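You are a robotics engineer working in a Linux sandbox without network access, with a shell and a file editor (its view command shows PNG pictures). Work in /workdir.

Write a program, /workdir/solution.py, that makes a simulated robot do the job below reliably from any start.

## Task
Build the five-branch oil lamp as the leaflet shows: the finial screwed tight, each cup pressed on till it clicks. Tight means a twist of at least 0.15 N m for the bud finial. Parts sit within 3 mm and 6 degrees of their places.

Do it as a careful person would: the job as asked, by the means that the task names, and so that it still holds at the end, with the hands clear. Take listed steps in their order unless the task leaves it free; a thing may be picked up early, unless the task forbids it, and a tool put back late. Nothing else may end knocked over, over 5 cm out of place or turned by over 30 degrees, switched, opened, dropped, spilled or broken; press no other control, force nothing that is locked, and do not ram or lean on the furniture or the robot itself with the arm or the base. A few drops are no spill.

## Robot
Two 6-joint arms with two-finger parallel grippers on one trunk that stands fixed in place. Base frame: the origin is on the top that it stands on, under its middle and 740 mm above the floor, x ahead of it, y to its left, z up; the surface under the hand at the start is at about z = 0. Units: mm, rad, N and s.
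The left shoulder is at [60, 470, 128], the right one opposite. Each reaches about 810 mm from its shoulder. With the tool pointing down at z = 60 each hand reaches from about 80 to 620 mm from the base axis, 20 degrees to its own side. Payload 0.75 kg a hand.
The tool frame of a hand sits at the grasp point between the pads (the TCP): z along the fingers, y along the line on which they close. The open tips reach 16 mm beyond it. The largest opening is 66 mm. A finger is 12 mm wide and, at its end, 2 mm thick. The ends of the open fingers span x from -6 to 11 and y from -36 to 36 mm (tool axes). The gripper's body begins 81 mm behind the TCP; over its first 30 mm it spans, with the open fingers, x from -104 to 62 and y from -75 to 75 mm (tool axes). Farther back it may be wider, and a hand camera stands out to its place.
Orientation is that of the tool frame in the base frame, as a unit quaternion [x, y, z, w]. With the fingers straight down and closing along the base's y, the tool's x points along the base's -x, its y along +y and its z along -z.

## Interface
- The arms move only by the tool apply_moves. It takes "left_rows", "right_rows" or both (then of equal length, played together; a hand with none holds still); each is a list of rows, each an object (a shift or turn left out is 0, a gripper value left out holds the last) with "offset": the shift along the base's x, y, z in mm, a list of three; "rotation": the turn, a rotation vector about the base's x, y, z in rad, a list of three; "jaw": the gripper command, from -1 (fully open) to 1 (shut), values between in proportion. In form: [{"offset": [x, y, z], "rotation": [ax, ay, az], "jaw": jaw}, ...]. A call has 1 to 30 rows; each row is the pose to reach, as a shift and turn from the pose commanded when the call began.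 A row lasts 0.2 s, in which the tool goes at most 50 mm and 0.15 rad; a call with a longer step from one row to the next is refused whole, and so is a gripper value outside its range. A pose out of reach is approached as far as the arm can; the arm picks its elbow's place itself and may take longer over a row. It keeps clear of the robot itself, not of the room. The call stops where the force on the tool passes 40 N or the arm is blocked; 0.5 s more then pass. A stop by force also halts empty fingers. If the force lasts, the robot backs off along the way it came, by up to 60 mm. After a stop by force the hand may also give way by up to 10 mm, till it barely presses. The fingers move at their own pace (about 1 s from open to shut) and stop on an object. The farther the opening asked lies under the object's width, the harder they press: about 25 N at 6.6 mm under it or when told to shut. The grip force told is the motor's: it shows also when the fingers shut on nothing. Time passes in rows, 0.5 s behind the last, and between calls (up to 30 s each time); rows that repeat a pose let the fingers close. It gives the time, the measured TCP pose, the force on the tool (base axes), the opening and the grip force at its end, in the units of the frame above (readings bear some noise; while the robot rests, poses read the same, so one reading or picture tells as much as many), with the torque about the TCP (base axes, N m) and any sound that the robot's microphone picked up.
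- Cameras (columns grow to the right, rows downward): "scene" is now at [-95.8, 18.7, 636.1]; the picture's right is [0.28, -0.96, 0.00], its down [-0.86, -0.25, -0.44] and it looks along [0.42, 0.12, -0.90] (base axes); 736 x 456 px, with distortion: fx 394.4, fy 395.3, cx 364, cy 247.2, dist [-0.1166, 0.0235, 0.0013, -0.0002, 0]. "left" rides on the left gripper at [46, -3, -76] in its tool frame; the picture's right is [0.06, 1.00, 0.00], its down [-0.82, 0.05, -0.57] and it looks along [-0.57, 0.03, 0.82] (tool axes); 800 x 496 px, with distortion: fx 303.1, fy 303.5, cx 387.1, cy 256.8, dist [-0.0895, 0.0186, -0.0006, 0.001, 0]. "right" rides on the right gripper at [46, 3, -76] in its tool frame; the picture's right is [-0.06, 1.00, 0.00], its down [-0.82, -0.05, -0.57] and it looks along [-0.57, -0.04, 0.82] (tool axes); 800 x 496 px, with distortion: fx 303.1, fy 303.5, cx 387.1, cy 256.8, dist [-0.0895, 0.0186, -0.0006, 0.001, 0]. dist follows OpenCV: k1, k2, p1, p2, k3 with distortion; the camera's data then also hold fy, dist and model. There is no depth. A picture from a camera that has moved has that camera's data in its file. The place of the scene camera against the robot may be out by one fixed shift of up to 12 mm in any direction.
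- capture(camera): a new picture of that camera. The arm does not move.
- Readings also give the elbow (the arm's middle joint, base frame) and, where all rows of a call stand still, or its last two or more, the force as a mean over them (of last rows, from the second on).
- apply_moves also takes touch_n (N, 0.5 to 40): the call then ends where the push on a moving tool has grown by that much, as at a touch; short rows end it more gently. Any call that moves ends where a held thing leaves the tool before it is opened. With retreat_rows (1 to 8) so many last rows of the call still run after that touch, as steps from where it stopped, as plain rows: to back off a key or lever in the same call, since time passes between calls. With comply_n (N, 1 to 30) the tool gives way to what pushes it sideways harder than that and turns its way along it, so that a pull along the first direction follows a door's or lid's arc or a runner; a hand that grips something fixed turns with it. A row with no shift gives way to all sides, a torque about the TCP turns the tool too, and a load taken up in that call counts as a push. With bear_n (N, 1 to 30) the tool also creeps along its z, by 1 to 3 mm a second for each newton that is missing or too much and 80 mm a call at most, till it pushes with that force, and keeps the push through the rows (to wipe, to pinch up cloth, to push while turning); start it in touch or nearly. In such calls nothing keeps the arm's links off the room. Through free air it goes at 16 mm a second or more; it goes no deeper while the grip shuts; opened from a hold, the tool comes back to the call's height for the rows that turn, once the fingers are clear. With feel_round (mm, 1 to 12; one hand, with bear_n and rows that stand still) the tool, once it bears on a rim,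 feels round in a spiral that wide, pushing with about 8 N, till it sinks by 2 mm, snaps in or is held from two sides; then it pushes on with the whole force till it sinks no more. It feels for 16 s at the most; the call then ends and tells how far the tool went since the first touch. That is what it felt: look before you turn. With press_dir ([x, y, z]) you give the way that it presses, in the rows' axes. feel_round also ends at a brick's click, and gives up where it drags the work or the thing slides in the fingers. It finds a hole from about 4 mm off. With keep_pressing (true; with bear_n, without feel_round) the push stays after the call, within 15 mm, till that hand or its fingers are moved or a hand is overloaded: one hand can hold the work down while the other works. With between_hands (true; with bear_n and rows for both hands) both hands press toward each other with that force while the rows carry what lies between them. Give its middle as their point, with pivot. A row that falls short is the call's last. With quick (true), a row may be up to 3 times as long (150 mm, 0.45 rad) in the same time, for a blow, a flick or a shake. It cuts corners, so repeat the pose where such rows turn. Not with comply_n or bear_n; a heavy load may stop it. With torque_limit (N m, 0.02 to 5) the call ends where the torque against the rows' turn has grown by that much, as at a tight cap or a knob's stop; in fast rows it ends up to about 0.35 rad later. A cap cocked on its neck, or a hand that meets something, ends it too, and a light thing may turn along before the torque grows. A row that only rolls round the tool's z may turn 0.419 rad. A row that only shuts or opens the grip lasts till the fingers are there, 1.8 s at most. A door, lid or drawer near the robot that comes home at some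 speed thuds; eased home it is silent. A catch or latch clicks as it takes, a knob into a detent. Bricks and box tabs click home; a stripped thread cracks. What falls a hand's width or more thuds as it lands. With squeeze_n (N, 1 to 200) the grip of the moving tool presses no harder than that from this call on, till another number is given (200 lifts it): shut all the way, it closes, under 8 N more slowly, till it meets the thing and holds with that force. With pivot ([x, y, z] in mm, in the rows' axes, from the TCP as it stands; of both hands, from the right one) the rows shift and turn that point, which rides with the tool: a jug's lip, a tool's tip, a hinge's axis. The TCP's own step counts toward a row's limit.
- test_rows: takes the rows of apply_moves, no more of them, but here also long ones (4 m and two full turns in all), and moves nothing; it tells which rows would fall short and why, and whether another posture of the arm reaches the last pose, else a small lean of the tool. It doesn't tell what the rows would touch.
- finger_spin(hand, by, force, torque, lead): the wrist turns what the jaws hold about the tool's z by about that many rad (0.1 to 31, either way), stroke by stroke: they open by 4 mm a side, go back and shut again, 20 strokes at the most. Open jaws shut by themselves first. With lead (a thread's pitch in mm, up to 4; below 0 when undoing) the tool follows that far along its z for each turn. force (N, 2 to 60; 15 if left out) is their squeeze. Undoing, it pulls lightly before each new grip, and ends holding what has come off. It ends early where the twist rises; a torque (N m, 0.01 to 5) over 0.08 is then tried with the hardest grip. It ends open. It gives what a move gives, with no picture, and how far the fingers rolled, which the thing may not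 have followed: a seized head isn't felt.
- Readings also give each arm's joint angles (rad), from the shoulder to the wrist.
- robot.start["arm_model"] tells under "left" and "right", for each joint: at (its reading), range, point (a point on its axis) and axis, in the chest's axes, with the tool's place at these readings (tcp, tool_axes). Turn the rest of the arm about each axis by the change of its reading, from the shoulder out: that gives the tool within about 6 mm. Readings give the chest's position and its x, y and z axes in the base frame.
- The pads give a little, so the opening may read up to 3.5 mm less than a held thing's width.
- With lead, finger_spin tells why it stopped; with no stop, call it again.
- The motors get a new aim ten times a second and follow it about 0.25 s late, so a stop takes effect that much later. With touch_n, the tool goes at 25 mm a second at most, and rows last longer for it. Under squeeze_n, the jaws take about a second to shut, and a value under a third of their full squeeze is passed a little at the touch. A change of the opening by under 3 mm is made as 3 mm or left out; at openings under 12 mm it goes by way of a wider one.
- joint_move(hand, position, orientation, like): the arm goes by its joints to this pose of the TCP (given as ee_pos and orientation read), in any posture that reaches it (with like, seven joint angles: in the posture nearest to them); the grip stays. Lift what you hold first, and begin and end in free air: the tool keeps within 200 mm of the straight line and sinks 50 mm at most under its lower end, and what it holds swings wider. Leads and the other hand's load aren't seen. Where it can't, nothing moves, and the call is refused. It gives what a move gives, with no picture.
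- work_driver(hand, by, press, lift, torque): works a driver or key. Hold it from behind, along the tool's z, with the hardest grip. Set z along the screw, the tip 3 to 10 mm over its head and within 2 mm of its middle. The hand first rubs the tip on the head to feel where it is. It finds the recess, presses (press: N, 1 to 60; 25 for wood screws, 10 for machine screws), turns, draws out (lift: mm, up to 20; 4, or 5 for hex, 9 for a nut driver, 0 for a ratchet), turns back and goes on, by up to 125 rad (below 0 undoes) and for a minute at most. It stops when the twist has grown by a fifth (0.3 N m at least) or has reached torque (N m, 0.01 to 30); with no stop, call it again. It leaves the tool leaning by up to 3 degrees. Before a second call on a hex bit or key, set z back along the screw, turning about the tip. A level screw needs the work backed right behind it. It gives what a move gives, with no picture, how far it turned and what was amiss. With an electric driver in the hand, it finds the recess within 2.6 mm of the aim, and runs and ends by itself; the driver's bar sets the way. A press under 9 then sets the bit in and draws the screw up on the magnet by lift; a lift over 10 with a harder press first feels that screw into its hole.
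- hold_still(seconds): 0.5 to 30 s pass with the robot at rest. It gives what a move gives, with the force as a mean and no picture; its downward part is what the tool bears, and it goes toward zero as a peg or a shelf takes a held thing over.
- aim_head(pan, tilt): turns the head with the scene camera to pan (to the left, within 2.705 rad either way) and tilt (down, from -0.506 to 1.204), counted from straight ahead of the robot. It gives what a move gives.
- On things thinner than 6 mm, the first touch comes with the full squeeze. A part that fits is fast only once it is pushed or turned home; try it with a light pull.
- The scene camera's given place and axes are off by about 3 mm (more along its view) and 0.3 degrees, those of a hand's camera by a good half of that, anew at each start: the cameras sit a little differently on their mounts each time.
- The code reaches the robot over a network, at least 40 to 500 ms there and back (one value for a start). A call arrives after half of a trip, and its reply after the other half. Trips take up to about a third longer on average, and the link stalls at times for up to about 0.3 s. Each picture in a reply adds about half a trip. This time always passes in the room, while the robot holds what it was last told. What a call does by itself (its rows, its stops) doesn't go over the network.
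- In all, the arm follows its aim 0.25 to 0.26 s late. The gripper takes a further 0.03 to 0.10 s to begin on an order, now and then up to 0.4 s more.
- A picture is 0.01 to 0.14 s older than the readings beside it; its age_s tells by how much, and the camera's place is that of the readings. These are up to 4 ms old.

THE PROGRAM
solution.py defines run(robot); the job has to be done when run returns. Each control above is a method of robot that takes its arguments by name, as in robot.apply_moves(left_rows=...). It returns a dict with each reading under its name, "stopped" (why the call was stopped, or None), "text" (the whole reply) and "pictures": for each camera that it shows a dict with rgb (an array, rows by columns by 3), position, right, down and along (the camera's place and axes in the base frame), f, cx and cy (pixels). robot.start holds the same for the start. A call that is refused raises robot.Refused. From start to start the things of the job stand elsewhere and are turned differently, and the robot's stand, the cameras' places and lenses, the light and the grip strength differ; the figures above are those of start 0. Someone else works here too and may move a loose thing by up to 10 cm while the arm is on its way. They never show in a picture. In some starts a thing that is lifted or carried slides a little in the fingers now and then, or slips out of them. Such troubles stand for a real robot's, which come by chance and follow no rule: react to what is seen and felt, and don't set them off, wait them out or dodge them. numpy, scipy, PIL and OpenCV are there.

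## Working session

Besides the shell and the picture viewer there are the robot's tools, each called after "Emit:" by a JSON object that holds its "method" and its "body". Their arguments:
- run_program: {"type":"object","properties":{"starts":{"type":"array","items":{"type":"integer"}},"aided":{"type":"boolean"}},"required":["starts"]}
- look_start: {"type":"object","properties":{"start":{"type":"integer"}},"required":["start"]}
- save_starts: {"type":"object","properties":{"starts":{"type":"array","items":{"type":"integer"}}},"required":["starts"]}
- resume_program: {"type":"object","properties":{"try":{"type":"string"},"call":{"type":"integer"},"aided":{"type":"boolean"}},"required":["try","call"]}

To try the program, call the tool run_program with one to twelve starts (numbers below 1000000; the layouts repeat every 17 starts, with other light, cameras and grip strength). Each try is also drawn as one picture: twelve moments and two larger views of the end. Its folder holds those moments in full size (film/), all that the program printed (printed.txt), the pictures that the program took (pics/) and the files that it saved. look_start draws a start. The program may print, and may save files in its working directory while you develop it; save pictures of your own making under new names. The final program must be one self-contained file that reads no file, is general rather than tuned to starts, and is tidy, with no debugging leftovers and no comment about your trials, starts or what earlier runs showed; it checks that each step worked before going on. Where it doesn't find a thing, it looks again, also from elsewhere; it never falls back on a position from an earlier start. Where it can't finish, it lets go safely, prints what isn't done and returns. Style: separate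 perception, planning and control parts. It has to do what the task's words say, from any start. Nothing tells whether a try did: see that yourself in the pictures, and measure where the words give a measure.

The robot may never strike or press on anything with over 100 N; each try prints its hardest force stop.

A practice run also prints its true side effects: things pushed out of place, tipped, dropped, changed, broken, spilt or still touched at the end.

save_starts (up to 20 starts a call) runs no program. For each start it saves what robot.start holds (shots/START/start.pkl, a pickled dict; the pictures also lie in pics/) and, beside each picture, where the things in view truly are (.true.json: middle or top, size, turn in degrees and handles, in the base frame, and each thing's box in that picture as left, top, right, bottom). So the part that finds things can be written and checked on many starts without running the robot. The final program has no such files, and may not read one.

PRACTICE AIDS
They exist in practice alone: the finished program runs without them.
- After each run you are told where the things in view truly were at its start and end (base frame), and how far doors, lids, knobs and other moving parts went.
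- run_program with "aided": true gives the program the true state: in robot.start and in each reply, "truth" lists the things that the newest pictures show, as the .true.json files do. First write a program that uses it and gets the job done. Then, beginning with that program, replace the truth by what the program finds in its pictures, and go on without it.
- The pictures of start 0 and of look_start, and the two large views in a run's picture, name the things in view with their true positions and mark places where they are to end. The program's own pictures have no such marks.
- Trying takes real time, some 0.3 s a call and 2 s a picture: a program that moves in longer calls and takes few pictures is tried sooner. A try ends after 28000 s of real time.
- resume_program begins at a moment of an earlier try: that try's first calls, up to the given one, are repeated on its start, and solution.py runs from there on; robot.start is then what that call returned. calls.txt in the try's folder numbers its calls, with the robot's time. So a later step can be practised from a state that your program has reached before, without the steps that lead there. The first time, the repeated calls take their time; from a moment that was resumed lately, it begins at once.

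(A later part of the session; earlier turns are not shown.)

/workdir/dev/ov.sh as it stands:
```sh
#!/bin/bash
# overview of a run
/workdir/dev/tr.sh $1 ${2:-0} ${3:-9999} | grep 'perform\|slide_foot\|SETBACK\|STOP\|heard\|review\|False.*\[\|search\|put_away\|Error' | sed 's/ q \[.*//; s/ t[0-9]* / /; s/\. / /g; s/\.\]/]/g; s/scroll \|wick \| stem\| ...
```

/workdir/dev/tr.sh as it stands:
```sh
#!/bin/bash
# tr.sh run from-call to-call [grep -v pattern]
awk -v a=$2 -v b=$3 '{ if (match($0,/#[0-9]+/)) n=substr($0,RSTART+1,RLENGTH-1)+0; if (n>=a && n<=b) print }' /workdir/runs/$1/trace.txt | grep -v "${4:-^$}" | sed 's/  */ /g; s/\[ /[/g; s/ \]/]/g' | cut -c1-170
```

Emit:
{"method": "run_program", "body": {"starts": [34,35,36,37,38,39,41,42,43,45,46,48], "aided": true}}

```text
start 34: the program ran to its end; ended at 1632 s after 926 calls; force stops 0; side effects: none; picture: runs/043_start34/film.png
truly, at the start (base frame, mm): lamp foot middle [287.0, -30.0, 100.0], turned -93.0 degrees; bulb stem middle [203.0, 330.0, 22.0], turned -90.0 degrees; five-hole hub middle [394.0, 115.0, 16.0], turned -73.0 degrees; banded stem middle [106.0, -297.0, 26.0], turned -85.0 degrees; top bowl middle [342.0, -176.0, 11.0], turned -34.0 degrees; scroll branch middle [257.0, 140.0, 14.0], turned -173.0 degrees; scroll branch middle [404.0, 241.0, 14.0], turned -80.0 degrees; scroll branch middle [162.0, -110.0, 14.0], turned -97.0 degrees; scroll branch middle [250.0, 521.0, 14.0], turned -104.0 degrees; scroll branch middle [158.0, 133.0, 14.0], turned 159.0 degrees; bud finial middle [307.0, 70.0, 26.0], turned -68.0 degrees; wick cup middle [410.0, -34.0, 13.0], turned 110.0 degrees; wick cup middle [477.0, -287.0, 13.0], turned 50.0 degrees; wick cup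 middle [483.0, -374.0, 13.0], turned -48.0 degrees; wick cup middle [259.0, -301.0, 13.0], turned 100.0 degrees; wick cup middle [222.0, -173.0, 13.0], turned 32.0 degrees
truly, at the end (base frame, mm): lamp foot middle [245.0, -51.0, 100.0], turned -113.0 degrees; bulb stem middle [245.0, -52.0, 62.0], turned -3.0 degrees; five-hole hub middle [244.0, -51.0, 99.0], turned -39.0 degrees; banded stem middle [245.0, -52.0, 141.0], turned 19.0 degrees; top bowl middle [245.0, -52.0, 178.0], turned 8.0 degrees; scroll branch middle [229.0, 5.0, 107.0], turned 105.0 degrees; scroll branch middle [223.0, -105.0, 107.0], turned -111.0 degrees; scroll branch middle [289.0, -88.0, 107.0], turned -39.0 degrees; scroll branch middle [250.0, 521.0, 14.0], turned -104.0 degrees; scroll branch middle [293.0, -20.0, 107.0], turned 33.0 degrees; bud finial middle [245.0, -51.0, 215.0], turned 81.0 degrees; wick cup middle [410.0, -34.0, 13.0], turned 110.0 degrees; wick cup middle [477.0, -287.0, 13.0], turned 50.0 degrees; wick cup middle [483.0, -374.0, 13.0], turned -48.0 degrees; wick cup middle [259.0, -301.0, 13.0], turned 100.0 degrees; wick cup middle [222.0, -173.0, 13.0], turned 32.0 degrees
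Setback: the fingers did not get hold of the scroll branch
Setback: the arm was held up on its way
Setback: the fingers did not get hold of the scroll branch
Setback: the arm was held up on its way
Setback: the fingers did not get hold of the scroll branch
Setback: the fingers did not get hold of the scroll branch
Setback: the arm was held up on its way
Setback: the fingers did not get hold of the scroll branch
Setback: the arm was held up on its way
Setback: the fingers did not get hold of the scroll branch
Setback: the fingers did not get hold of the scroll branch
Setback: the fingers did not get hold of the scroll branch
Setback: the arm was held up on its way
Setback: the fingers did not get hold of the scroll branch
Setback: the arm was held up on its way
Setback: the fingers did not get hold of the scroll branch
Not done: 1 x scroll branch not mounted, 5 x wick cup not mounted
calls 926 real 2895 cpu 125 lamp 10

start 35: the program ran to its end; ended at 1739 s after 1176 calls; force stops 0; side effects: none; picture: runs/043_start35/film.png
truly, at the start (base frame, mm): lamp foot middle [381.0, 67.0, 100.0], turned 107.0 degrees; bulb stem middle [238.0, 132.0, 22.0], turned 162.0 degrees; five-hole hub middle [467.0, 223.0, 16.0], turned -94.0 degrees; banded stem middle [536.0, 2.0, 26.0], turned -10.0 degrees; top bowl middle [97.0, 13.0, 11.0], turned 170.0 degrees; scroll branch middle [501.0, 561.0, 14.0], turned 21.0 degrees; scroll branch middle [198.0, 348.0, 14.0], turned -1.0 degrees; scroll branch middle [339.0, 640.0, 14.0], turned 27.0 degrees; scroll branch middle [364.0, 282.0, 14.0], turned -169.0 degrees; scroll branch middle [134.0, 145.0, 14.0], turned -88.0 degrees; bud finial middle [416.0, -149.0, 26.0], turned 75.0 degrees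; wick cup middle [190.0, -231.0, 13.0], turned 37.0 degrees; wick cup middle [307.0, -280.0, 13.0], turned 29.0 degrees; wick cup middle [533.0, -200.0, 13.0], turned 89.0 degrees; wick cup middle [213.0, -58.0, 13.0], turned -29.0 degrees; wick cup middle [201.0, 47.0, 13.0], turned 86.0 degrees
truly, at the end (base frame, mm): lamp foot middle [323.0, 185.0, 100.0], turned 107.0 degrees; five-hole hub middle [324.0, 185.0, 99.0], turned -83.0 degrees; banded stem middle [323.0, 185.0, 141.0], turned -17.0 degrees; top bowl middle [323.0, 185.0, 178.0], turned -100.0 degrees; scroll branch middle [271.0, 161.0, 107.0], turned -155.0 degrees; scroll branch middle [352.0, 236.0, 107.0], turned 61.0 degrees; scroll branch middle [284.0, 228.0, 107.0], turned 133.0 degrees; scroll branch middle [381.0, 174.0, 107.0], turned -11.0 degrees; scroll branch middle [330.0, 127.0, 107.0], turned -83.0 degrees; bud finial middle [323.0, 185.0, 215.0], turned -142.0 degrees; wick cup middle [334.0, 96.0, 136.0], turned -92.0 degrees; wick cup middle [263.0, 251.0, 136.0], turned 42.0 degrees; wick cup middle [411.0, 167.0, 136.0], turned 94.0 degrees; wick cup middle [368.0, 263.0, 136.0], turned 1.0 degrees; wick cup middle [242.0, 148.0, 136.0], turned 79.0 degrees; branch board middle [360.0, 455.0, 10.0], turned -90.0 degrees
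The lamp is built.
calls 1176 real 3485 cpu 158 lamp 16

start 36: the program ran to its end; ended at 1652 s after 1202 calls; force stops 0; side effects: none; picture: runs/043_start36/film.png
truly, at the start (base frame, mm): lamp foot middle [370.0, -168.0, 100.0], turned 97.0 degrees; bulb stem middle [138.0, 8.0, 22.0], turned -50.0 degrees; five-hole hub middle [421.0, -17.0, 16.0], turned -85.0 degrees; banded stem middle [211.0, -273.0, 26.0], turned -158.0 degrees; top bowl middle [431.0, -329.0, 11.0], turned -152.0 degrees; scroll branch middle [111.0, 115.0, 14.0], turned -129.0 degrees; scroll branch middle [152.0, 360.0, 14.0], turned -146.0 degrees; scroll branch middle [373.0, 119.0, 14.0], turned 51.0 degrees; scroll branch middle [329.0, -7.0, 14.0], turned -92.0 degrees; scroll branch middle [271.0, 426.0, 27.0], turned -25.0 degrees; bud finial middle [247.0, -14.0, 26.0], turned 106.0 degrees; wick cup middle [271.0, 68.0, 13.0], turned -105.0 degrees; wick cup middle [109.0, -152.0, 13.0], turned -131.0 degrees; wick cup middle [264.0, -387.0, 13.0], turned -127.0 degrees; wick cup middle [229.0, -151.0, 13.0], turned 22.0 degrees; wick cup middle [283.0, -303.0, 13.0], turned 73.0 degrees
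truly, at the end (base frame, mm): lamp foot middle [302.0, -195.0, 100.0], turned 89.0 degrees; bulb stem middle [302.0, -196.0, 62.0], turned -126.0 degrees; five-hole hub middle [303.0, -195.0, 99.0], turned -103.0 degrees; banded stem middle [302.0, -196.0, 141.0], turned -55.0 degrees; top bowl middle [302.0, -196.0, 178.0], turned -170.0 degrees; scroll branch middle [346.0, -157.0, 107.0], turned 41.0 degrees; scroll branch middle [290.0, -252.0, 107.0], turned -103.0 degrees; scroll branch middle [353.0, -225.0, 107.0], turned -31.0 degrees; scroll branch middle [279.0, -142.0, 107.0], turned 113.0 degrees; scroll branch middle [245.0, -201.0, 107.0], turned -175.0 degrees; bud finial middle [302.0, -195.0, 215.0], turned -137.0 degrees; wick cup middle [370.0, -136.0, 136.0], turned -35.0 degrees; wick cup middle [283.0, -283.0, 136.0], turned -174.0 degrees; wick cup middle [213.0, -203.0, 136.0], turned -166.0 degrees; wick cup middle [379.0, -241.0, 136.0], turned 110.0 degrees; wick cup middle [267.0, -114.0, 136.0], turned -36.0 degrees
Setback: stopped in row 2 (right hand): the held thing left the tool; the commanded pose is now the measured one
Setback: the bud finial slipped out of the fingers
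Setback: the fingers did not get hold of the scroll branch
Setback: the scroll branch slipped out of the fingers
Setback: the wick cup is not where it was
The lamp is built.
calls 1202 real 3473 cpu 184 lamp 16

start 37: the program ran to its end; ended at 1654 s after 1114 calls; force stops 0; side effects: none; picture: runs/043_start37/film.png
truly, at the start (base frame, mm): lamp foot middle [140.0, 153.0, 100.0], turned 51.0 degrees; bulb stem middle [323.0, -250.0, 22.0], turned -78.0 degrees; five-hole hub middle [460.0, -39.0, 16.0], turned -71.0 degrees; banded stem middle [467.0, -331.0, 26.0], turned -176.0 degrees; top bowl middle [459.0, -178.0, 11.0], turned 164.0 degrees; scroll branch middle [580.0, 185.0, 14.0], turned -24.0 degrees; scroll branch middle [476.0, 152.0, 14.0], turned 80.0 degrees; scroll branch middle [244.0, -9.0, 14.0], turned -52.0 degrees; scroll branch middle [359.0, 78.0, 14.0], turned 157.0 degrees; scroll branch middle [516.0, 378.0, 14.0], turned -21.0 degrees; bud finial middle [386.0, -184.0, 26.0], turned -125.0 degrees; wick cup middle [338.0, -49.0, 13.0], turned 134.0 degrees; wick cup middle [127.0, -1.0, 13.0], turned -153.0 degrees; wick cup middle [400.0, -257.0, 13.0], turned 6.0 degrees; wick cup middle [333.0, -127.0, 13.0], turned -80.0 degrees; wick cup middle [339.0, -395.0, 13.0], turned -68.0 degrees
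truly, at the end (base frame, mm): lamp foot middle [217.0, 132.0, 100.0], turned 51.0 degrees; bulb stem middle [217.0, 131.0, 62.0], turned -153.0 degrees; five-hole hub middle [218.0, 132.0, 99.0], turned -54.0 degrees; banded stem middle [217.0, 131.0, 141.0], turned 141.0 degrees; top bowl middle [217.0, 131.0, 178.0], turned 97.0 degrees; scroll branch middle [218.0, 190.0, 107.0], turned 90.0 degrees; scroll branch middle [252.0, 84.0, 107.0], turned -54.0 degrees; scroll branch middle [183.0, 85.0, 107.0], turned -126.0 degrees; scroll branch middle [273.0, 149.0, 107.0], turned 18.0 degrees; scroll branch middle [163.0, 150.0, 107.0], turned 162.0 degrees; bud finial middle [217.0, 132.0, 215.0], turned 1.0 degrees; wick cup middle [270.0, 59.0, 136.0], turned 107.0 degrees; wick cup middle [165.0, 59.0, 136.0], turned 170.0 degrees; wick cup middle [303.0, 158.0, 136.0], turned -37.0 degrees; wick cup middle [133.0, 160.0, 136.0], turned -174.0 degrees; wick cup middle [219.0, 221.0, 136.0], turned -37.0 degrees
Setback: stopped in row 1 (left hand): the held thing left the tool; the commanded pose is now the measured one
Setback: stopped in row 2 (left hand): the held thing left the tool; the commanded pose is now the measured one
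Setback: the top bowl is not where it was
The lamp is built.
calls 1114 real 3417 cpu 177 lamp 16

start 38: the program ran to its end; ended at 1555 s after 907 calls; force stops 0; side effects: none; picture: runs/043_start38/film.png
truly, at the start (base frame, mm): lamp foot middle [361.0, -62.0, 100.0], turned -95.0 degrees; bulb stem middle [112.0, -123.0, 22.0], turned 110.0 degrees; five-hole hub middle [486.0, 103.0, 16.0], turned -79.0 degrees; banded stem middle [310.0, -231.0, 26.0], turned -178.0 degrees; top bowl middle [489.0, -229.0, 11.0], turned 4.0 degrees; scroll branch middle [186.0, 412.0, 14.0], turned -101.0 degrees; scroll branch middle [176.0, 226.0, 14.0], turned 157.0 degrees; scroll branch middle [402.0, 240.0, 8.0], turned 117.0 degrees; scroll branch middle [465.0, 251.0, 14.0], turned -132.0 degrees; scroll branch middle [224.0, 22.0, 14.0], turned -88.0 degrees; bud finial middle [374.0, -212.0, 26.0], turned 43.0 degrees; wick cup middle [386.0, -374.0, 13.0], turned -101.0 degrees; wick cup middle [415.0, -459.0, 13.0], turned 131.0 degrees; wick cup middle [163.0, -262.0, 13.0], turned -41.0 degrees; wick cup middle [504.0, -20.0, 13.0], turned -161.0 degrees; wick cup middle [225.0, -122.0, 13.0], turned 35.0 degrees
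truly, at the end (base frame, mm): lamp foot middle [294.0, -100.0, 100.0], turned -96.0 degrees; bulb stem middle [294.0, -101.0, 62.0], turned 132.0 degrees; five-hole hub middle [294.0, -100.0, 99.0], turned -145.0 degrees; banded stem middle [293.0, -101.0, 141.0], turned -119.0 degrees; top bowl middle [293.0, -100.0, 178.0], turned 45.0 degrees; scroll branch middle [186.0, 412.0, 14.0], turned -101.0 degrees; scroll branch middle [312.0, -45.0, 107.0], turned 71.0 degrees; scroll branch middle [246.0, -134.0, 107.0], turned -145.0 degrees; scroll branch middle [310.0, -156.0, 107.0], turned -73.0 degrees; scroll branch middle [247.0, -65.0, 107.0], turned 143.0 degrees; bud finial middle [294.0, -100.0, 215.0], turned -176.0 degrees; wick cup middle [386.0, -374.0, 13.0], turned -101.0 degrees; wick cup middle [415.0, -459.0, 13.0], turned 131.0 degrees; wick cup middle [163.0, -262.0, 13.0], turned -41.0 degrees; wick cup middle [504.0, -20.0, 13.0], turned -161.0 degrees; wick cup middle [210.0, -205.0, 13.0], turned 36.0 degrees
Setback: the wick cup is not where it was
Setback: stopped in row 2 (right hand): the held thing left the tool; the commanded pose is now the measured one
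Setback: the fingers did not get hold of the scroll branch
Setback: the fingers did not get hold of the scroll branch
Setback: the arm was held up on its way
Setback: the fingers did not get hold of the scroll branch
Setback: the arm was held up on its way
Setback: the fingers did not get hold of the scroll branch
Setback: the arm was held up on its way
Setback: the fingers did not get hold of the scroll branch
Setback: the arm was held up on its way
Setback: the fingers did not get hold of the scroll branch
Setback: the arm was held up on its way
Setback: the fingers did not get hold of the scroll branch
Setback: the arm was held up on its way
Setback: the fingers did not get hold of the scroll branch
Setback: the arm was held up on its way
Setback: the fingers did not get hold of the scroll branch
Not done: 1 x scroll branch not mounted, 5 x wick cup not mounted
calls 907 real 2816 cpu 133 lamp 10

start 39: the program ran to its end; ended at 1994 s after 1130 calls; force stops 0; side effects: none; picture: runs/043_start39/film.png
truly, at the start (base frame, mm): lamp foot middle [322.0, -73.0, 100.0], turned -76.0 degrees; bulb stem middle [456.0, -164.0, 22.0], turned 178.0 degrees; five-hole hub middle [472.0, 101.0, 16.0], turned -108.0 degrees; banded stem middle [169.0, -155.0, 26.0], turned 40.0 degrees; top bowl middle [269.0, -218.0, 11.0], turned 158.0 degrees; scroll branch middle [500.0, 235.0, 14.0], turned 23.0 degrees; scroll branch middle [181.0, -6.0, 14.0], turned 148.0 degrees; scroll branch middle [122.0, 206.0, 14.0], turned 176.0 degrees; scroll branch middle [519.0, 324.0, 14.0], turned 108.0 degrees; scroll branch middle [343.0, 70.0, 14.0], turned -49.0 degrees; bud finial middle [364.0, -407.0, 26.0], turned -53.0 degrees; wick cup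 middle [433.0, -368.0, 13.0], turned -38.0 degrees; wick cup middle [480.0, -446.0, 13.0], turned 115.0 degrees; wick cup middle [465.0, -261.0, 13.0], turned 142.0 degrees; wick cup middle [352.0, -262.0, 13.0], turned 55.0 degrees; wick cup middle [464.0, -50.0, 13.0], turned 68.0 degrees
truly, at the end (base frame, mm): lamp foot middle [263.0, -93.0, 100.0], turned -80.0 degrees; bulb stem middle [263.0, -94.0, 62.0], turned -151.0 degrees; five-hole hub middle [262.0, -93.0, 99.0], turned -87.0 degrees; banded stem middle [262.0, -93.0, 141.0], turned 73.0 degrees; top bowl middle [263.0, -93.0, 178.0], turned 38.0 degrees; scroll branch middle [208.0, -113.0, 107.0], turned -159.0 degrees; scroll branch middle [226.0, -48.0, 107.0], turned 129.0 degrees; scroll branch middle [294.0, -44.0, 107.0], turned 57.0 degrees; scroll branch middle [318.0, -108.0, 107.0], turned -15.0 degrees; scroll branch middle [265.0, -151.0, 107.0], turned -87.0 degrees; bud finial middle [263.0, -93.0, 215.0], turned 98.0 degrees; wick cup middle [206.0, -23.0, 136.0], turned 3.0 degrees; wick cup middle [311.0, -18.0, 136.0], turned -144.0 degrees; wick cup middle [348.0, -117.0, 136.0], turned -160.0 degrees; wick cup middle [266.0, -182.0, 136.0], turned 28.0 degrees; wick cup middle [178.0, -124.0, 136.0], turned 92.0 degrees
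The lamp is built.
calls 1130 real 3992 cpu 162 lamp 16

start 41: the program ran to its end; ended at 1695 s after 1011 calls; force stops 0; side effects: none; picture: runs/043_start41/film.png
truly, at the start (base frame, mm): lamp foot middle [167.0, -135.0, 100.0], turned -12.0 degrees; bulb stem middle [196.0, 264.0, 22.0], turned -23.0 degrees; five-hole hub middle [390.0, 39.0, 16.0], turned -106.0 degrees; banded stem middle [471.0, -198.0, 26.0], turned -25.0 degrees; top bowl middle [321.0, -246.0, 11.0], turned 30.0 degrees; scroll branch middle [324.0, 525.0, 14.0], turned -111.0 degrees; scroll branch middle [303.0, 221.0, 27.0], turned 7.0 degrees; scroll branch middle [525.0, 318.0, 14.0], turned -165.0 degrees; scroll branch middle [479.0, 178.0, 14.0], turned 102.0 degrees; scroll branch middle [467.0, -48.0, 14.0], turned -172.0 degrees; bud finial middle [293.0, -316.0, 26.0], turned -178.0 degrees; wick cup middle [243.0, 30.0, 13.0], turned -131.0 degrees; wick cup middle [366.0, -380.0, 13.0], turned 3.0 degrees; wick cup middle [298.0, -139.0, 13.0], turned 83.0 degrees; wick cup middle [194.0, -388.0, 13.0], turned 58.0 degrees; wick cup middle [190.0, -264.0, 13.0], turned -91.0 degrees
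truly, at the end (base frame, mm): lamp foot middle [167.0, -135.0, 100.0], turned -12.0 degrees; five-hole hub middle [166.0, -135.0, 99.0], turned -56.0 degrees; banded stem middle [167.0, -135.0, 141.0], turned 21.0 degrees; top bowl middle [167.0, -134.0, 178.0], turned 120.0 degrees; scroll branch middle [199.0, -183.0, 107.0], turned -56.0 degrees; scroll branch middle [222.0, -119.0, 107.0], turned 16.0 degrees; scroll branch middle [112.0, -115.0, 107.0], turned 160.0 degrees; scroll branch middle [130.0, -180.0, 107.0], turned -128.0 degrees; scroll branch middle [169.0, -77.0, 107.0], turned 88.0 degrees; bud finial middle [167.0, -135.0, 215.0], turned -22.0 degrees; wick cup middle [83.0, -104.0, 136.0], turned -100.0 degrees; wick cup middle [253.0, -110.0, 136.0], turned -118.0 degrees; wick cup middle [298.0, -139.0, 13.0], turned 83.0 degrees; wick cup middle [170.0, -45.0, 136.0], turned 162.0 degrees; wick cup middle [190.0, -264.0, 13.0], turned -91.0 degrees; branch board middle [360.0, 305.0, 10.0], turned -90.0 degrees
Setback: the five-hole hub is not where it was
Setback: the scroll branch slipped out of the fingers
Setback: the wick cup is not where it was
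Setback: the wick cup is not where it was
Setback: the wick cup slipped out of the fingers
Setback: there is no way to bring a wick cup to its place
Setback: there is no way to bring a wick cup to its place
Setback: there is no way to bring a wick cup to its place
Setback: there is no way to bring a wick cup to its place
Setback: there is no way to bring a wick cup to its place
Setback: there is no way to bring a wick cup to its place
Setback: there is no way to bring a wick cup to its place
Setback: there is no way to bring a wick cup to its place
Setback: the wick cup is not where it was
Setback: there is no way to bring a wick cup to its place
Setback: there is no way to bring a wick cup to its place
Setback: there is no way to bring a wick cup to its place
Setback: there is no way to bring a wick cup to its place
Setback: there is no way to bring a wick cup to its place
Setback: there is no way to bring a wick cup to its place
Setback: there is no way to bring a wick cup to its place
Not done: 2 x wick cup not mounted
calls 1011 real 3451 cpu 184 lamp 14

start 42: the program ran to its end; ended at 1558 s after 1100 calls; force stops 0; side effects: none; picture: runs/043_start42/film.png
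truly, at the start (base frame, mm): lamp foot middle [220.0, 68.0, 100.0], turned -107.0 degrees; bulb stem middle [154.0, 292.0, 22.0], turned -125.0 degrees; five-hole hub middle [489.0, 81.0, 16.0], turned -96.0 degrees; banded stem middle [155.0, -218.0, 26.0], turned 86.0 degrees; top bowl middle [493.0, -345.0, 11.0], turned 160.0 degrees; scroll branch middle [291.0, 491.0, 14.0], turned 50.0 degrees; scroll branch middle [271.0, 274.0, 16.0], turned -5.0 degrees; scroll branch middle [475.0, 194.0, 14.0], turned -94.0 degrees; scroll branch middle [340.0, -10.0, 14.0], turned 76.0 degrees; scroll branch middle [372.0, 159.0, 27.0], turned 106.0 degrees; bud finial middle [270.0, -66.0, 26.0], turned 48.0 degrees; wick cup middle [335.0, -133.0, 13.0], turned 135.0 degrees; wick cup middle [214.0, -145.0, 13.0], turned -100.0 degrees; wick cup middle [279.0, -244.0, 13.0], turned -13.0 degrees; wick cup middle [255.0, -327.0, 13.0], turned -35.0 degrees; wick cup middle [383.0, -260.0, 13.0], turned 113.0 degrees
truly, at the end (base frame, mm): lamp foot middle [222.0, 69.0, 100.0], turned -113.0 degrees; bulb stem middle [222.0, 70.0, 62.0], turned 105.0 degrees; five-hole hub middle [222.0, 70.0, 99.0], turned -152.0 degrees; banded stem middle [222.0, 70.0, 141.0], turned -54.0 degrees; top bowl middle [222.0, 70.0, 178.0], turned -99.0 degrees; scroll branch middle [170.0, 43.0, 107.0], turned -152.0 degrees; scroll branch middle [279.0, 62.0, 107.0], turned -8.0 degrees; scroll branch middle [248.0, 122.0, 107.0], turned 64.0 degrees; scroll branch middle [231.0, 12.0, 107.0], turned -80.0 degrees; scroll branch middle [180.0, 110.0, 107.0], turned 136.0 degrees; bud finial middle [222.0, 69.0, 215.0], turned -172.0 degrees; wick cup middle [237.0, -19.0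, 136.0], turned 128.0 degrees; wick cup middle [157.0, 132.0, 136.0], turned -101.0 degrees; wick cup middle [142.0, 28.0, 136.0], turned 36.0 degrees; wick cup middle [262.0, 149.0, 136.0], turned 30.0 degrees; wick cup middle [310.0, 58.0, 136.0], turned -60.0 degrees
The lamp is built.
calls 1100 real 3271 cpu 149 lamp 16

start 43: the program ran to its end; ended at 1563 s after 1051 calls; force stops 0; side effects: none; picture: runs/043_start43/film.png
truly, at the start (base frame, mm): lamp foot middle [192.0, -145.0, 100.0], turned 110.0 degrees; bulb stem middle [411.0, 71.0, 22.0], turned -51.0 degrees; five-hole hub middle [429.0, -77.0, 16.0], turned -120.0 degrees; banded stem middle [218.0, -358.0, 26.0], turned 8.0 degrees; top bowl middle [424.0, -304.0, 11.0], turned -123.0 degrees; scroll branch middle [249.0, 283.0, 8.0], turned -105.0 degrees; scroll branch middle [80.0, 109.0, 14.0], turned -36.0 degrees; scroll branch middle [492.0, 213.0, 14.0], turned -114.0 degrees; scroll branch middle [103.0, 2.0, 14.0], turned 79.0 degrees; scroll branch middle [311.0, -154.0, 14.0], turned 69.0 degrees; bud finial middle [432.0, -157.0, 26.0], turned 58.0 degrees; wick cup middle [512.0, -412.0, 13.0], turned 25.0 degrees; wick cup middle [86.0, -307.0, 13.0], turned 84.0 degrees; wick cup middle [406.0, -219.0, 13.0], turned -115.0 degrees; wick cup middle [331.0, -404.0, 13.0], turned 64.0 degrees; wick cup middle [268.0, -549.0, 13.0], turned -173.0 degrees
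truly, at the end (base frame, mm): lamp foot middle [192.0, -144.0, 100.0], turned 110.0 degrees; bulb stem middle [191.0, -144.0, 62.0], turned -35.0 degrees; five-hole hub middle [191.0, -144.0, 99.0], turned -82.0 degrees; banded stem middle [192.0, -144.0, 141.0], turned -84.0 degrees; top bowl middle [192.0, -144.0, 178.0], turned -32.0 degrees; scroll branch middle [139.0, -170.0, 107.0], turned -154.0 degrees; scroll branch middle [151.0, -102.0, 107.0], turned 134.0 degrees; scroll branch middle [199.0, -202.0, 107.0], turned -82.0 degrees; scroll branch middle [249.0, -155.0, 107.0], turned -10.0 degrees; scroll branch middle [219.0, -93.0, 107.0], turned 62.0 degrees; bud finial middle [192.0, -144.0, 215.0], turned -160.0 degrees; wick cup middle [204.0, -233.0, 136.0], turned 121.0 degrees; wick cup middle [130.0, -80.0, 136.0], turned 175.0 degrees; wick cup middle [279.0, -160.0, 136.0], turned -109.0 degrees; wick cup middle [234.0, -66.0, 136.0], turned 79.0 degrees; wick cup middle [111.0, -183.0, 136.0], turned 139.0 degrees
The lamp is built.
calls 1051 real 3203 cpu 154 lamp 16

start 45: the program ran to its end; ended at 1443 s after 1027 calls; force stops 0; side effects: none; picture: runs/043_start45/film.png
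truly, at the start (base frame, mm): lamp foot middle [363.0, -98.0, 100.0], turned -89.0 degrees; bulb stem middle [207.0, -163.0, 22.0], turned 105.0 degrees; five-hole hub middle [483.0, 33.0, 16.0], turned -93.0 degrees; banded stem middle [480.0, -50.0, 26.0], turned -28.0 degrees; top bowl middle [337.0, -380.0, 11.0], turned 115.0 degrees; scroll branch middle [241.0, 270.0, 14.0], turned -40.0 degrees; scroll branch middle [157.0, 125.0, 14.0], turned -14.0 degrees; scroll branch middle [166.0, 35.0, 14.0], turned 40.0 degrees; scroll branch middle [260.0, 376.0, 14.0], turned -49.0 degrees; scroll branch middle [449.0, 395.0, 14.0], turned -55.0 degrees; bud finial middle [306.0, -2.0, 26.0], turned -123.0 degrees; wick cup middle [374.0, 18.0, 13.0], turned 3.0 degrees; wick cup middle [297.0, -269.0, 13.0], turned 152.0 degrees; wick cup middle [442.0, -205.0, 13.0], turned -170.0 degrees; wick cup middle [377.0, -524.0, 13.0], turned 96.0 degrees; wick cup middle [483.0, -276.0, 13.0], turned 146.0 degrees
truly, at the end (base frame, mm): lamp foot middle [282.0, -104.0, 100.0], turned -96.0 degrees; bulb stem middle [282.0, -104.0, 62.0], turned 38.0 degrees; five-hole hub middle [283.0, -104.0, 99.0], turned -80.0 degrees; banded stem middle [282.0, -104.0, 141.0], turned -13.0 degrees; top bowl middle [282.0, -104.0, 178.0], turned 18.0 degrees; scroll branch middle [231.0, -131.0, 107.0], turned -152.0 degrees; scroll branch middle [308.0, -52.0, 107.0], turned 64.0 degrees; scroll branch middle [241.0, -63.0, 107.0], turned 136.0 degrees; scroll branch middle [340.0, -112.0, 107.0], turned -8.0 degrees; scroll branch middle [292.0, -161.0, 107.0], turned -80.0 degrees; bud finial middle [282.0, -104.0, 215.0], turned 21.0 degrees; wick cup middle [219.0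, -41.0, 136.0], turned 2.0 degrees; wick cup middle [203.0, -145.0, 136.0], turned 60.0 degrees; wick cup middle [298.0, -192.0, 136.0], turned -177.0 degrees; wick cup middle [322.0, -24.0, 136.0], turned 143.0 degrees; wick cup middle [371.0, -117.0, 136.0], turned -162.0 degrees
The lamp is built.
calls 1027 real 3069 cpu 154 lamp 16

start 46: the program ran to its end; ended at 119 s after 53 calls; force stops 0; side effects: none; picture: runs/043_start46/film.png
truly, at the start (base frame, mm): lamp foot middle [327.0, 90.0, 100.0], turned -91.0 degrees; bulb stem middle [164.0, -114.0, 22.0], turned 95.0 degrees; five-hole hub middle [475.0, 103.0, 16.0], turned -121.0 degrees; banded stem middle [246.0, -26.0, 26.0], turned -159.0 degrees; top bowl middle [294.0, -139.0, 11.0], turned -160.0 degrees; scroll branch middle [458.0, 204.0, 14.0], turned -14.0 degrees; scroll branch middle [327.0, 437.0, 28.0], turned 0.0 degrees; scroll branch middle [219.0, 324.0, 14.0], turned 108.0 degrees; scroll branch middle [614.0, 296.0, 14.0], turned 129.0 degrees; scroll branch middle [345.0, 226.0, 27.0], turned 160.0 degrees; bud finial middle [146.0, -51.0, 26.0], turned -35.0 degrees; wick cup middle [440.0, -273.0, 13.0], turned 123.0 degrees; wick cup middle [220.0, -250.0, 13.0], turned -175.0 degrees; wick cup middle [488.0, -354.0, 13.0], turned -147.0 degrees; wick cup middle [310.0, -291.0, 13.0], turned -95.0 degrees; wick cup middle [246.0, -357.0, 13.0], turned -167.0 degrees
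truly, at the end (base frame, mm): lamp foot middle [278.0, 104.0, 100.0], turned -90.0 degrees; bulb stem middle [164.0, -114.0, 22.0], turned 95.0 degrees; five-hole hub middle [475.0, 103.0, 16.0], turned -121.0 degrees; banded stem middle [246.0, -26.0, 26.0], turned -159.0 degrees; top bowl middle [294.0, -139.0, 11.0], turned -160.0 degrees; scroll branch middle [458.0, 204.0, 14.0], turned -14.0 degrees; scroll branch middle [327.0, 437.0, 28.0], turned 0.0 degrees; scroll branch middle [219.0, 324.0, 14.0], turned 108.0 degrees; scroll branch middle [345.0, 226.0, 27.0], turned 160.0 degrees; bud finial middle [146.0, -51.0, 26.0], turned -35.0 degrees; wick cup middle [440.0, -273.0, 13.0], turned 123.0 degrees; wick cup middle [220.0, -250.0, 13.0], turned -175.0 degrees; wick cup middle [488.0, -354.0, 13.0], turned -147.0 degrees; wick cup middle [310.0, -291.0, 13.0], turned -95.0 degrees; wick cup middle [246.0, -357.0, 13.0], turned -167.0 degrees; branch board middle [360.0, 355.0, 10.0], turned -90.0 degrees
Setback: stopped in row 2 (left hand): the held thing left the tool; the commanded pose is now the measured one
Setback: there is no free way for the arm
Setback: there is no free way for the arm
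Setback: there is no free way for the arm
Setback: there is no free way for the arm
Setback: there is no free way for the arm
Setback: there is no free way for the arm
Setback: there is no free way for the arm
Setback: there is no free way for the arm
Setback: there is no free way for the arm
Setback: there is no free way for the arm
Setback: there is no free way for the arm
Setback: there is no free way for the arm
Setback: there is no free way for the arm
Setback: there is no free way for the arm
Setback: there is no free way for the arm
Setback: there is no free way for the arm
Setback: there is no free way for the arm
Setback: there is no free way for the arm
Setback: there is no free way for the arm
Not done: 1 x bulb stem not mounted, 1 x five-hole hub not mounted, 1 x banded stem not mounted, 1 x top bowl not mounted, 1 x bud finial not mounted, 5 x scroll branch not mounted, 5 x wick cup not mounted
calls 53 real 428 cpu 84 lamp 1

start 48: the program ran to its end; ended at 196 s after 94 calls; force stops 0; side effects: lamp foot is still touched; picture: runs/043_start48/film.png
truly, at the start (base frame, mm): lamp foot middle [451.0, -90.0, 100.0], turned -172.0 degrees; bulb stem middle [235.0, 132.0, 22.0], turned 148.0 degrees; five-hole hub middle [481.0, 42.0, 16.0], turned -124.0 degrees; banded stem middle [313.0, -22.0, 26.0], turned -1.0 degrees; top bowl middle [472.0, -300.0, 11.0], turned 156.0 degrees; scroll branch middle [475.0, 231.0, 14.0], turned 176.0 degrees; scroll branch middle [159.0, 244.0, 14.0], turned 108.0 degrees; scroll branch middle [236.0, -90.0, 14.0], turned 120.0 degrees; scroll branch middle [510.0, 295.0, 14.0], turned 3.0 degrees; scroll branch middle [219.0, 300.0, 14.0], turned -74.0 degrees; bud finial middle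 [233.0, -290.0, 26.0], turned -107.0 degrees; wick cup middle [324.0, -407.0, 13.0], turned -54.0 degrees; wick cup middle [160.0, -178.0, 13.0], turned -113.0 degrees; wick cup middle [342.0, -241.0, 13.0], turned 141.0 degrees; wick cup middle [479.0, -386.0, 13.0], turned 150.0 degrees; wick cup middle [168.0, -315.0, 13.0], turned 23.0 degrees
truly, at the end (base frame, mm): lamp foot middle [338.0, -118.0, 100.0], turned -175.0 degrees; bulb stem middle [235.0, 132.0, 22.0], turned 148.0 degrees; five-hole hub middle [481.0, 42.0, 16.0], turned -124.0 degrees; banded stem middle [313.0, -22.0, 26.0], turned -1.0 degrees; top bowl middle [472.0, -300.0, 11.0], turned 156.0 degrees; scroll branch middle [475.0, 231.0, 14.0], turned 176.0 degrees; scroll branch middle [159.0, 244.0, 14.0], turned 108.0 degrees; scroll branch middle [146.0, -110.0, 8.0], turned 89.0 degrees; scroll branch middle [510.0, 295.0, 14.0], turned 3.0 degrees; scroll branch middle [219.0, 300.0, 14.0], turned -74.0 degrees; bud finial middle [233.0, -290.0, 26.0], turned -107.0 degrees; wick cup middle [324.0, -407.0, 13.0], turned -54.0 degrees; wick cup middle [160.0, -178.0, 13.0], turned -113.0 degrees; wick cup middle [342.0, -241.0, 13.0], turned 141.0 degrees; wick cup middle [479.0, -386.0, 13.0], turned 150.0 degrees; wick cup middle [168.0, -315.0, 13.0], turned 23.0 degrees
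Setback: the scroll branch slipped out of the fingers
Setback: stopped in row 1 (right hand): the held thing left the tool; the commanded pose is now the measured one
Setback: stopped in row 2 (right hand): the held thing left the tool; the commanded pose is now the measured one
Setback: there is no free way for the arm
Setback: there is no free way for the arm
Setback: there is no free way for the arm
Setback: there is no free way for the arm
Setback: there is no free way for the arm
Setback: there is no free way for the arm
Setback: there is no free way for the arm
Setback: there is no free way for the arm
Setback: there is no free way for the arm
Setback: there is no free way for the arm
Setback: there is no free way for the arm
Setback: there is no free way for the arm
Setback: there is no free way for the arm
Setback: there is no free way for the arm
Setback: there is no free way for the arm
Setback: there is no free way for the arm
Setback: there is no free way for the arm
Not done: 1 x bulb stem not mounted, 1 x five-hole hub not mounted, 1 x banded stem not mounted, 1 x top bowl not mounted, 1 x bud finial not mounted, 5 x scroll branch not mounted, 5 x wick cup not mounted
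calls 94 real 522 cpu 98 lamp 1
```

```bash
cd /workdir/dev; ./ov.sh 043_start34 | tail -32 | head -14; n=$(./ov.sh 043_start34 | grep -m1 'did not get hold' | grep -o '#[0-9]*' | tr -d '#'); ./tr.sh 043_start34 $((n-14)) $((n+8))
```

```text
 #473 right branch at [164 -112 14] grip [34 0 15] lean 0.25o -> table [318 -381 13]
 #506 left branch at [259 138 14] grip [28 0 16] lean 0.50o -> seat [241 -32 99]
 #558 left branch at [159 132 14] grip [28 0 16] lean 0.50i -> seat [265 -41 99]
 #613 left branch at [406 240 14] grip [28 0 16] lean 0.40i -> table [150 237 13]
 #636 right branch at [151 199 15] grip [34 0 15] lean 0.40o -> seat [239 -72 99]
 #686 right branch at [350 -399 14] grip [28 0 16] lean 0.50i -> seat [263 -66 99]
 #734 left branch at [251 519 14] grip [22 0 14] lean 0.60o -> seat [226 -52 98]
 !! SETBACK the fingers did not get hold of the branch #747
 !! SETBACK the arm was held up on its way #750
 #754 left branch at [251 519 14] grip [16 0 11] lean 0.70o -> seat [226 -52 98]
 !! SETBACK the fingers did not get hold of the branch #767
 !! SETBACK the arm was held up on its way #770
 #774 left branch at [251 520 14] grip [28 0 16] lean 0.50o -> seat [226 -52 98]
 !! SETBACK the fingers did not get hold of the branch #787
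 perform #734 t2365 left scroll branch at [251. 519. 14.] grip [22. 0. 14.] lean 0.60o -> seat [226. -52. 98.] q [-1.53 0.61 1.14 0.64 1.37 -1.62]
 close_in #734 t2365
 .swing #735 miss [1.02 0.86 -0.35] F [0.7 -0.9 4.6] p0.0 ex [0. 0. 0.]
 locate v736 True [0.82] 0.82 [-1.02 -0.48 0.83 0.89 -0.3 0.83]
 .glide #737 miss [3.24 9.89 -7.05 0.43 -0.2 0.62] F [-0.8 -2.6 6.1] p0.0 ex [3.2 10. -7.1]
 locate v738 True [0.82 0.88] 0.85 [-0.03 0.59 -0.21 0.19 -0.1 -0.01]
 .glide #739 miss [8.89 26.17 -20.04 0.45 -0.75 1.02] F [1.1 -4.1 2.5] p0.0 ex [8.6 26.3 -20.1]
 .glide #740 miss [9.34 30.07 -21.84 0.76 -0.5 0.98] F [-0.6 -2.5 5.2] p0.0 ex [9. 30.3 -22.]
 .glide #741 miss [8.52 30.4 -23.4 0.78 -0.51 0.99] F [-0.8 -1.4 4.3] p0.0 ex [8.2 30.6 -23.5]
 .glide #742 miss [8.13 30.37 -22.33 0.77 -0.5 0.98] F [-0.7 -1.6 6.] p0.0 ex [7.8 30.6 -22.4]
 .glide #743 miss [8.13 30.08 -22.03 0.89 -0.41 0.94] F [-0.1 -2.1 5.] p0.0 ex [7.8 30.3 -22.1]
 .glide #744 miss [8.44 29.85 -21.84 0.78 -0.36 1.04] F [0. -1.8 5.] p0.0 ex [8.1 30.1 -21.9]
 .glide #745 miss [8.04 28.4 -22.31 0.9 -0.4 0.94] F [-0.4 -1.8 5.2] p0.0 ex [7.7 28.6 -22.4]
 .trim #745 miss [8.04 28.4 -22.31 0.9 -0.4 0.94] F [-0.4 -1.8 5.2] p0.0 ex [7.7 28.6 -22.4]
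 .grip #746 0.00 F [-0.3 0. 4.1] p-0.8 ex [8. 28.4 -21.6]
 .grip #747 28.00 F [0.5 -1.5 3.3] p-2.0 ex [8.1 28.3 -21.3]
 !! SETBACK the fingers did not get hold of the scroll branch #747
retreat #747 t2404
 .glide #748 miss [6.29 28.99 -21.68 0.24 -0.03 0.61] F [1.3 0.6 -7.2] p0.0 ex [7.6 26. -19.3]
step #748 t2407
 take_stock #748 t2407
 !! SETBACK the arm was held up on its way #750
retreat #750 t2414
 .glide #751 miss [0.45 0.98 -1.12 0.04 0.03 0.22] F [-5.7 -0.3 -9.5] p0.0 ex [0.1 0.9 -0.]
step #751 t2416
 take_stock #751 t2416
 .swing #752 miss [0.08 -1.11 1.3] F [8. -0.3 5.3] p0.0 ex [0. 0. 0.]
 perform #754 t2423 left scroll branch at [251. 519. 14.] grip [16. 0. 11.] lean 0.70o -> seat [226. -52. 98.] q [-1.55 0.61 1.18 0.75 1.35 -1.69]
 close_in #754 t2423
 .swing #755 miss [0.43 0.77 0.65] F [1. 0.3 4.6] p0.0 ex [0. 0. 0.]
 locate v756 True [0.85] 0.85 [0.2 0.29 -0.1 0. -0.03 0.06]
```

```bash
cd /workdir/dev; ./tr.sh 043_start46 44 53 | head -16; ./tr.sh 043_start48 60 94 | grep -v 'step\|take_stock\|retreat' | cut -c1-130 | head -44
```

```text
 .grip #44 36.80 F [12.8 -10.1 0.] p2.3 ex [-1.9 0.5 -1.4]
 .push #45 [-7.6 2.49 0.] at [325.38 96.73 48.86] F [19.4 -11.8 0.7] p2.2 ex [-5.3 -0.2 -1.8]
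 .push #46 [-7.66 2.32 0.] at [318.54 99.53 50.53] F [19.8 -11.3 -0.6] p0.8 ex [-5.5 -1.3 -1.5]
 .push #47 [-7.69 2.21 0.] at [311.61 101.43 51.52] F [20.2 -10.8 -0.6] p0.7 ex [-6.8 -0.4 -2.6]
 .push #48 [-7.68 2.23 0.] at [304.07 103.74 52.8] F [17.1 -7.5 -2.6] p-0.9 ex [-6.5 -0.7 -2.1]
 .push #49 [-7.69 2.2 0.] at [297.14 106.14 53.89] F [18.4 -10.3 1.1] p2.4 ex [-7.7 -0.6 -2.6]
 .push #50 [-7.72 2.1 0.] at [289.31 108.24 54.67] F [17.3 -10.2 0.3] p1.6 ex [-7.1 -1.1 -2.]
 !! STOP stopped in row 2 (left hand): the held thing left the tool; the commanded pose is now the measured one
 !! SETBACK stopped in row 2 (left hand): the held thing left the tool; the commanded pose is now the measured one #51
retreat #51 t323
 .grip #52 23.50 F [5. -3.8 1.] p4.2 ex [-0.3 0.9 -4.]
 .glide #53 miss [0. -0. -0.1 -0.06 -0.01 0.15] F [0.8 -1.4 -1.6] p0.0 ex [-0.1 0.1 -0.1]
step #53 t326
 take_stock #53 t326
 !! SETBACK there is no free way for the arm #53
retreat #53 t348
 .nudge #60 [0.2 0.89 1.88] at [454.37 -98.2 44.69] F [-9.4 -8.7 -0.8] p-3.7 ex [-3.9 3.3 0.8]
 .nudge #61 [0.37 1.04 1.88] at [455.24 -97.93 45.48] F [-13.4 -10.4 -1.] p-3.4 ex [-4.1 3.9 0.1]
 .nudge #62 [-0.32 0.82 1.25] at [455.74 -97.85 46.29] F [-13.5 -11.6 -2.3] p-4.7 ex [-5.3 4.5 0.2]
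 .trim #62 miss [-0.9 0.95 0.75 -0.03 -0.11 -0.06] F [-13.5 -11.6 -2.3] p-4.7 ex [-5.3 4.5 0.2]
 .grip #63 36.80 F [-2.1 -7.1 2.2] p-1.5 ex [-4.2 4.2 -0.1]
 .push #64 [-7.76 -1.95 0.] at [454.61 -97.03 48.5] F [21.9 6.6 5.3] p-1.4 ex [-10.4 3. -5.1]
 .push #65 [-7.76 -1.95 0.] at [447.17 -98.29 49.21] F [21. 7. 4.5] p-2.2 ex [-10.5 2.5 -5.]
 .push #66 [-7.75 -1.98 0.] at [439.22 -99.55 49.81] F [22.2 7.8 4.9] p-2.0 ex [-10.2 2. -4.7]
 .push #67 [-7.74 -2.02 0.] at [431.97 -100.92 50.52] F [20.1 6.3 3.1] p-3.6 ex [-10.6 1.5 -5.2]
 .push #68 [-7.73 -2.04 0.] at [423.54 -102.48 50.85] F [21.3 7.8 5.] p-1.9 ex [-9.9 1.2 -5.9]
 .push #69 [-7.72 -2.08 0.] at [416.29 -103.95 51.44] F [20.9 8.6 5.3] p-1.7 ex [-10.2 0.8 -5.6]
 .push #70 [-7.72 -2.11 0.] at [408.64 -105.33 52.35] F [16.8 6.2 3.1] p-3.4 ex [-10. 0.3 -4.7]
 .push #71 [-7.7 -2.15 0.] at [400.56 -106.99 52.65] F [19.3 7.8 3.6] p-3.3 ex [-9.7 -0.1 -5.8]
 .push #72 [-7.69 -2.2 0.] at [393.09 -108.77 53.25] F [19.2 7.9 4.8] p-2.2 ex [-9.9 -0.4 -6.2]
 .push #73 [-7.69 -2.22 0.] at [385.92 -110.86 53.85] F [20.1 8.2 5.6] p-1.6 ex [-10.3 -0.4 -6.5]
 .push #74 [-7.69 -2.22 0.] at [378.84 -112.84 54.35] F [20.2 8.4 4.6] p-2.7 ex [-11. -0.5 -6.8]
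 .push #75 [-7.68 -2.23 0.] at [371.18 -114.62 54.66] F [20. 7.7 6.1] p-1.1 ex [-11.4 -0.9 -7.1]
 .push #76 [-7.67 -2.27 0.] at [364.7 -116.81 55.04] F [20.7 8. 5.6] p-1.8 ex [-12. -0.7 -6.9]
 .push #77 [-7.68 -2.24 0.] at [356.02 -119.08 55.44] F [18.8 6.4 6.2] p-0.9 ex [-10.8 -0.4 -5.9]
 .push #78 [-7.67 -2.27 0.] at [348.76 -120.57 56.85] F [16.5 5.6 8.6] p1.7 ex [-11. -1. -6.4]
 !! STOP stopped in row 1 (right hand): the held thing left the tool; the commanded pose is now the measured one
 !! SETBACK stopped in row 1 (right hand): the held thing left the tool; the commanded pose is now the measured one #79
 .grip #80 23.40 F [0.6 1.2 -0.1] p-4.5 ex [-0.4 -0.5 -2.8]
 .glide #81 miss [-1.87 -1.94 -6.16 -0.49 1.2 0.01] F [-1.7 0.8 -6.7] p0.0 ex [-0.2 -1.2 0.2]
 .swing #82 miss [-3.04 -2.58 -7.02] F [2.1 0.8 -6.1] p0.0 ex [0. 0. 0.]
 slide_foot #84 t447 right lamp foot at [343. -117. 100.] grip [0. 0. 38.] lean 0.90i -> table [263. -117. 0.] q [0.68 0.53 1.71 0
 close_in #84 t447
 .swing #85 miss [-0.14 0.68 -1.47] F [-12.6 -8.5 1.5] p0.0 ex [0. 0. 0.]
 locate v86 True [0.94] 0.94 [-0.98 0.2 0.11 0.07 0.03 0.]
 .glide #87 miss [-0.65 -1.36 0.26 -0.11 0.19 -0.06] F [14.7 7.7 -3.] p0.0 ex [-1.1 -0.7 0.1]
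 locate v88 True [0.95 0.86] 0.90 [-0.08 0.07 -0.11 -0.09 -0.1 0.]
 .glide #89 miss [-1.73 -0.94 1.58 -0.37 0.13 0.11] F [12.7 7.8 -3.4] p0.0 ex [-1.8 -0.6 1.7]
 .nudge #90 [-1.38 -0.75 0.47] at [348.48 -119.31 46.01] F [11.6 7.6 -4.4] p-0.9 ex [-2. -0.7 1.8]
 .trim #90 miss [-0.75 -0.45 0.17 -0.71 -0.1 -0.17] F [11.6 7.6 -4.4] p-0.9 ex [-2. -0.7 1.8]
 .grip #91 35.80 F [10.2 8.1 1.] p4.5 ex [-0.9 -1.4 -0.4]
 .push #92 [-8. -0.03 0.] at [343.6 -119.05 50.93] F [18.5 9.4 -3.1] p-0.4 ex [-5. -0.8 -2.6]
 !! STOP stopped in row 2 (right hand): the held thing left the tool; the commanded pose is now the measured one
 !! SETBACK stopped in row 2 (right hand): the held thing left the tool; the commanded pose is now the measured one #93
 .glide #94 miss [0. 0. -0.1 -0. -0. -0.] F [-0.7 1.7 -4.] p0.0 ex [-0. -0. -0.1]
 !! SETBACK there is no free way for the arm #94
 !! SETBACK there is no free way for the arm #94
 !! SETBACK there is no free way for the arm #94
 !! SETBACK there is no free way for the arm #94
 !! SETBACK there is no free way for the arm #94
```

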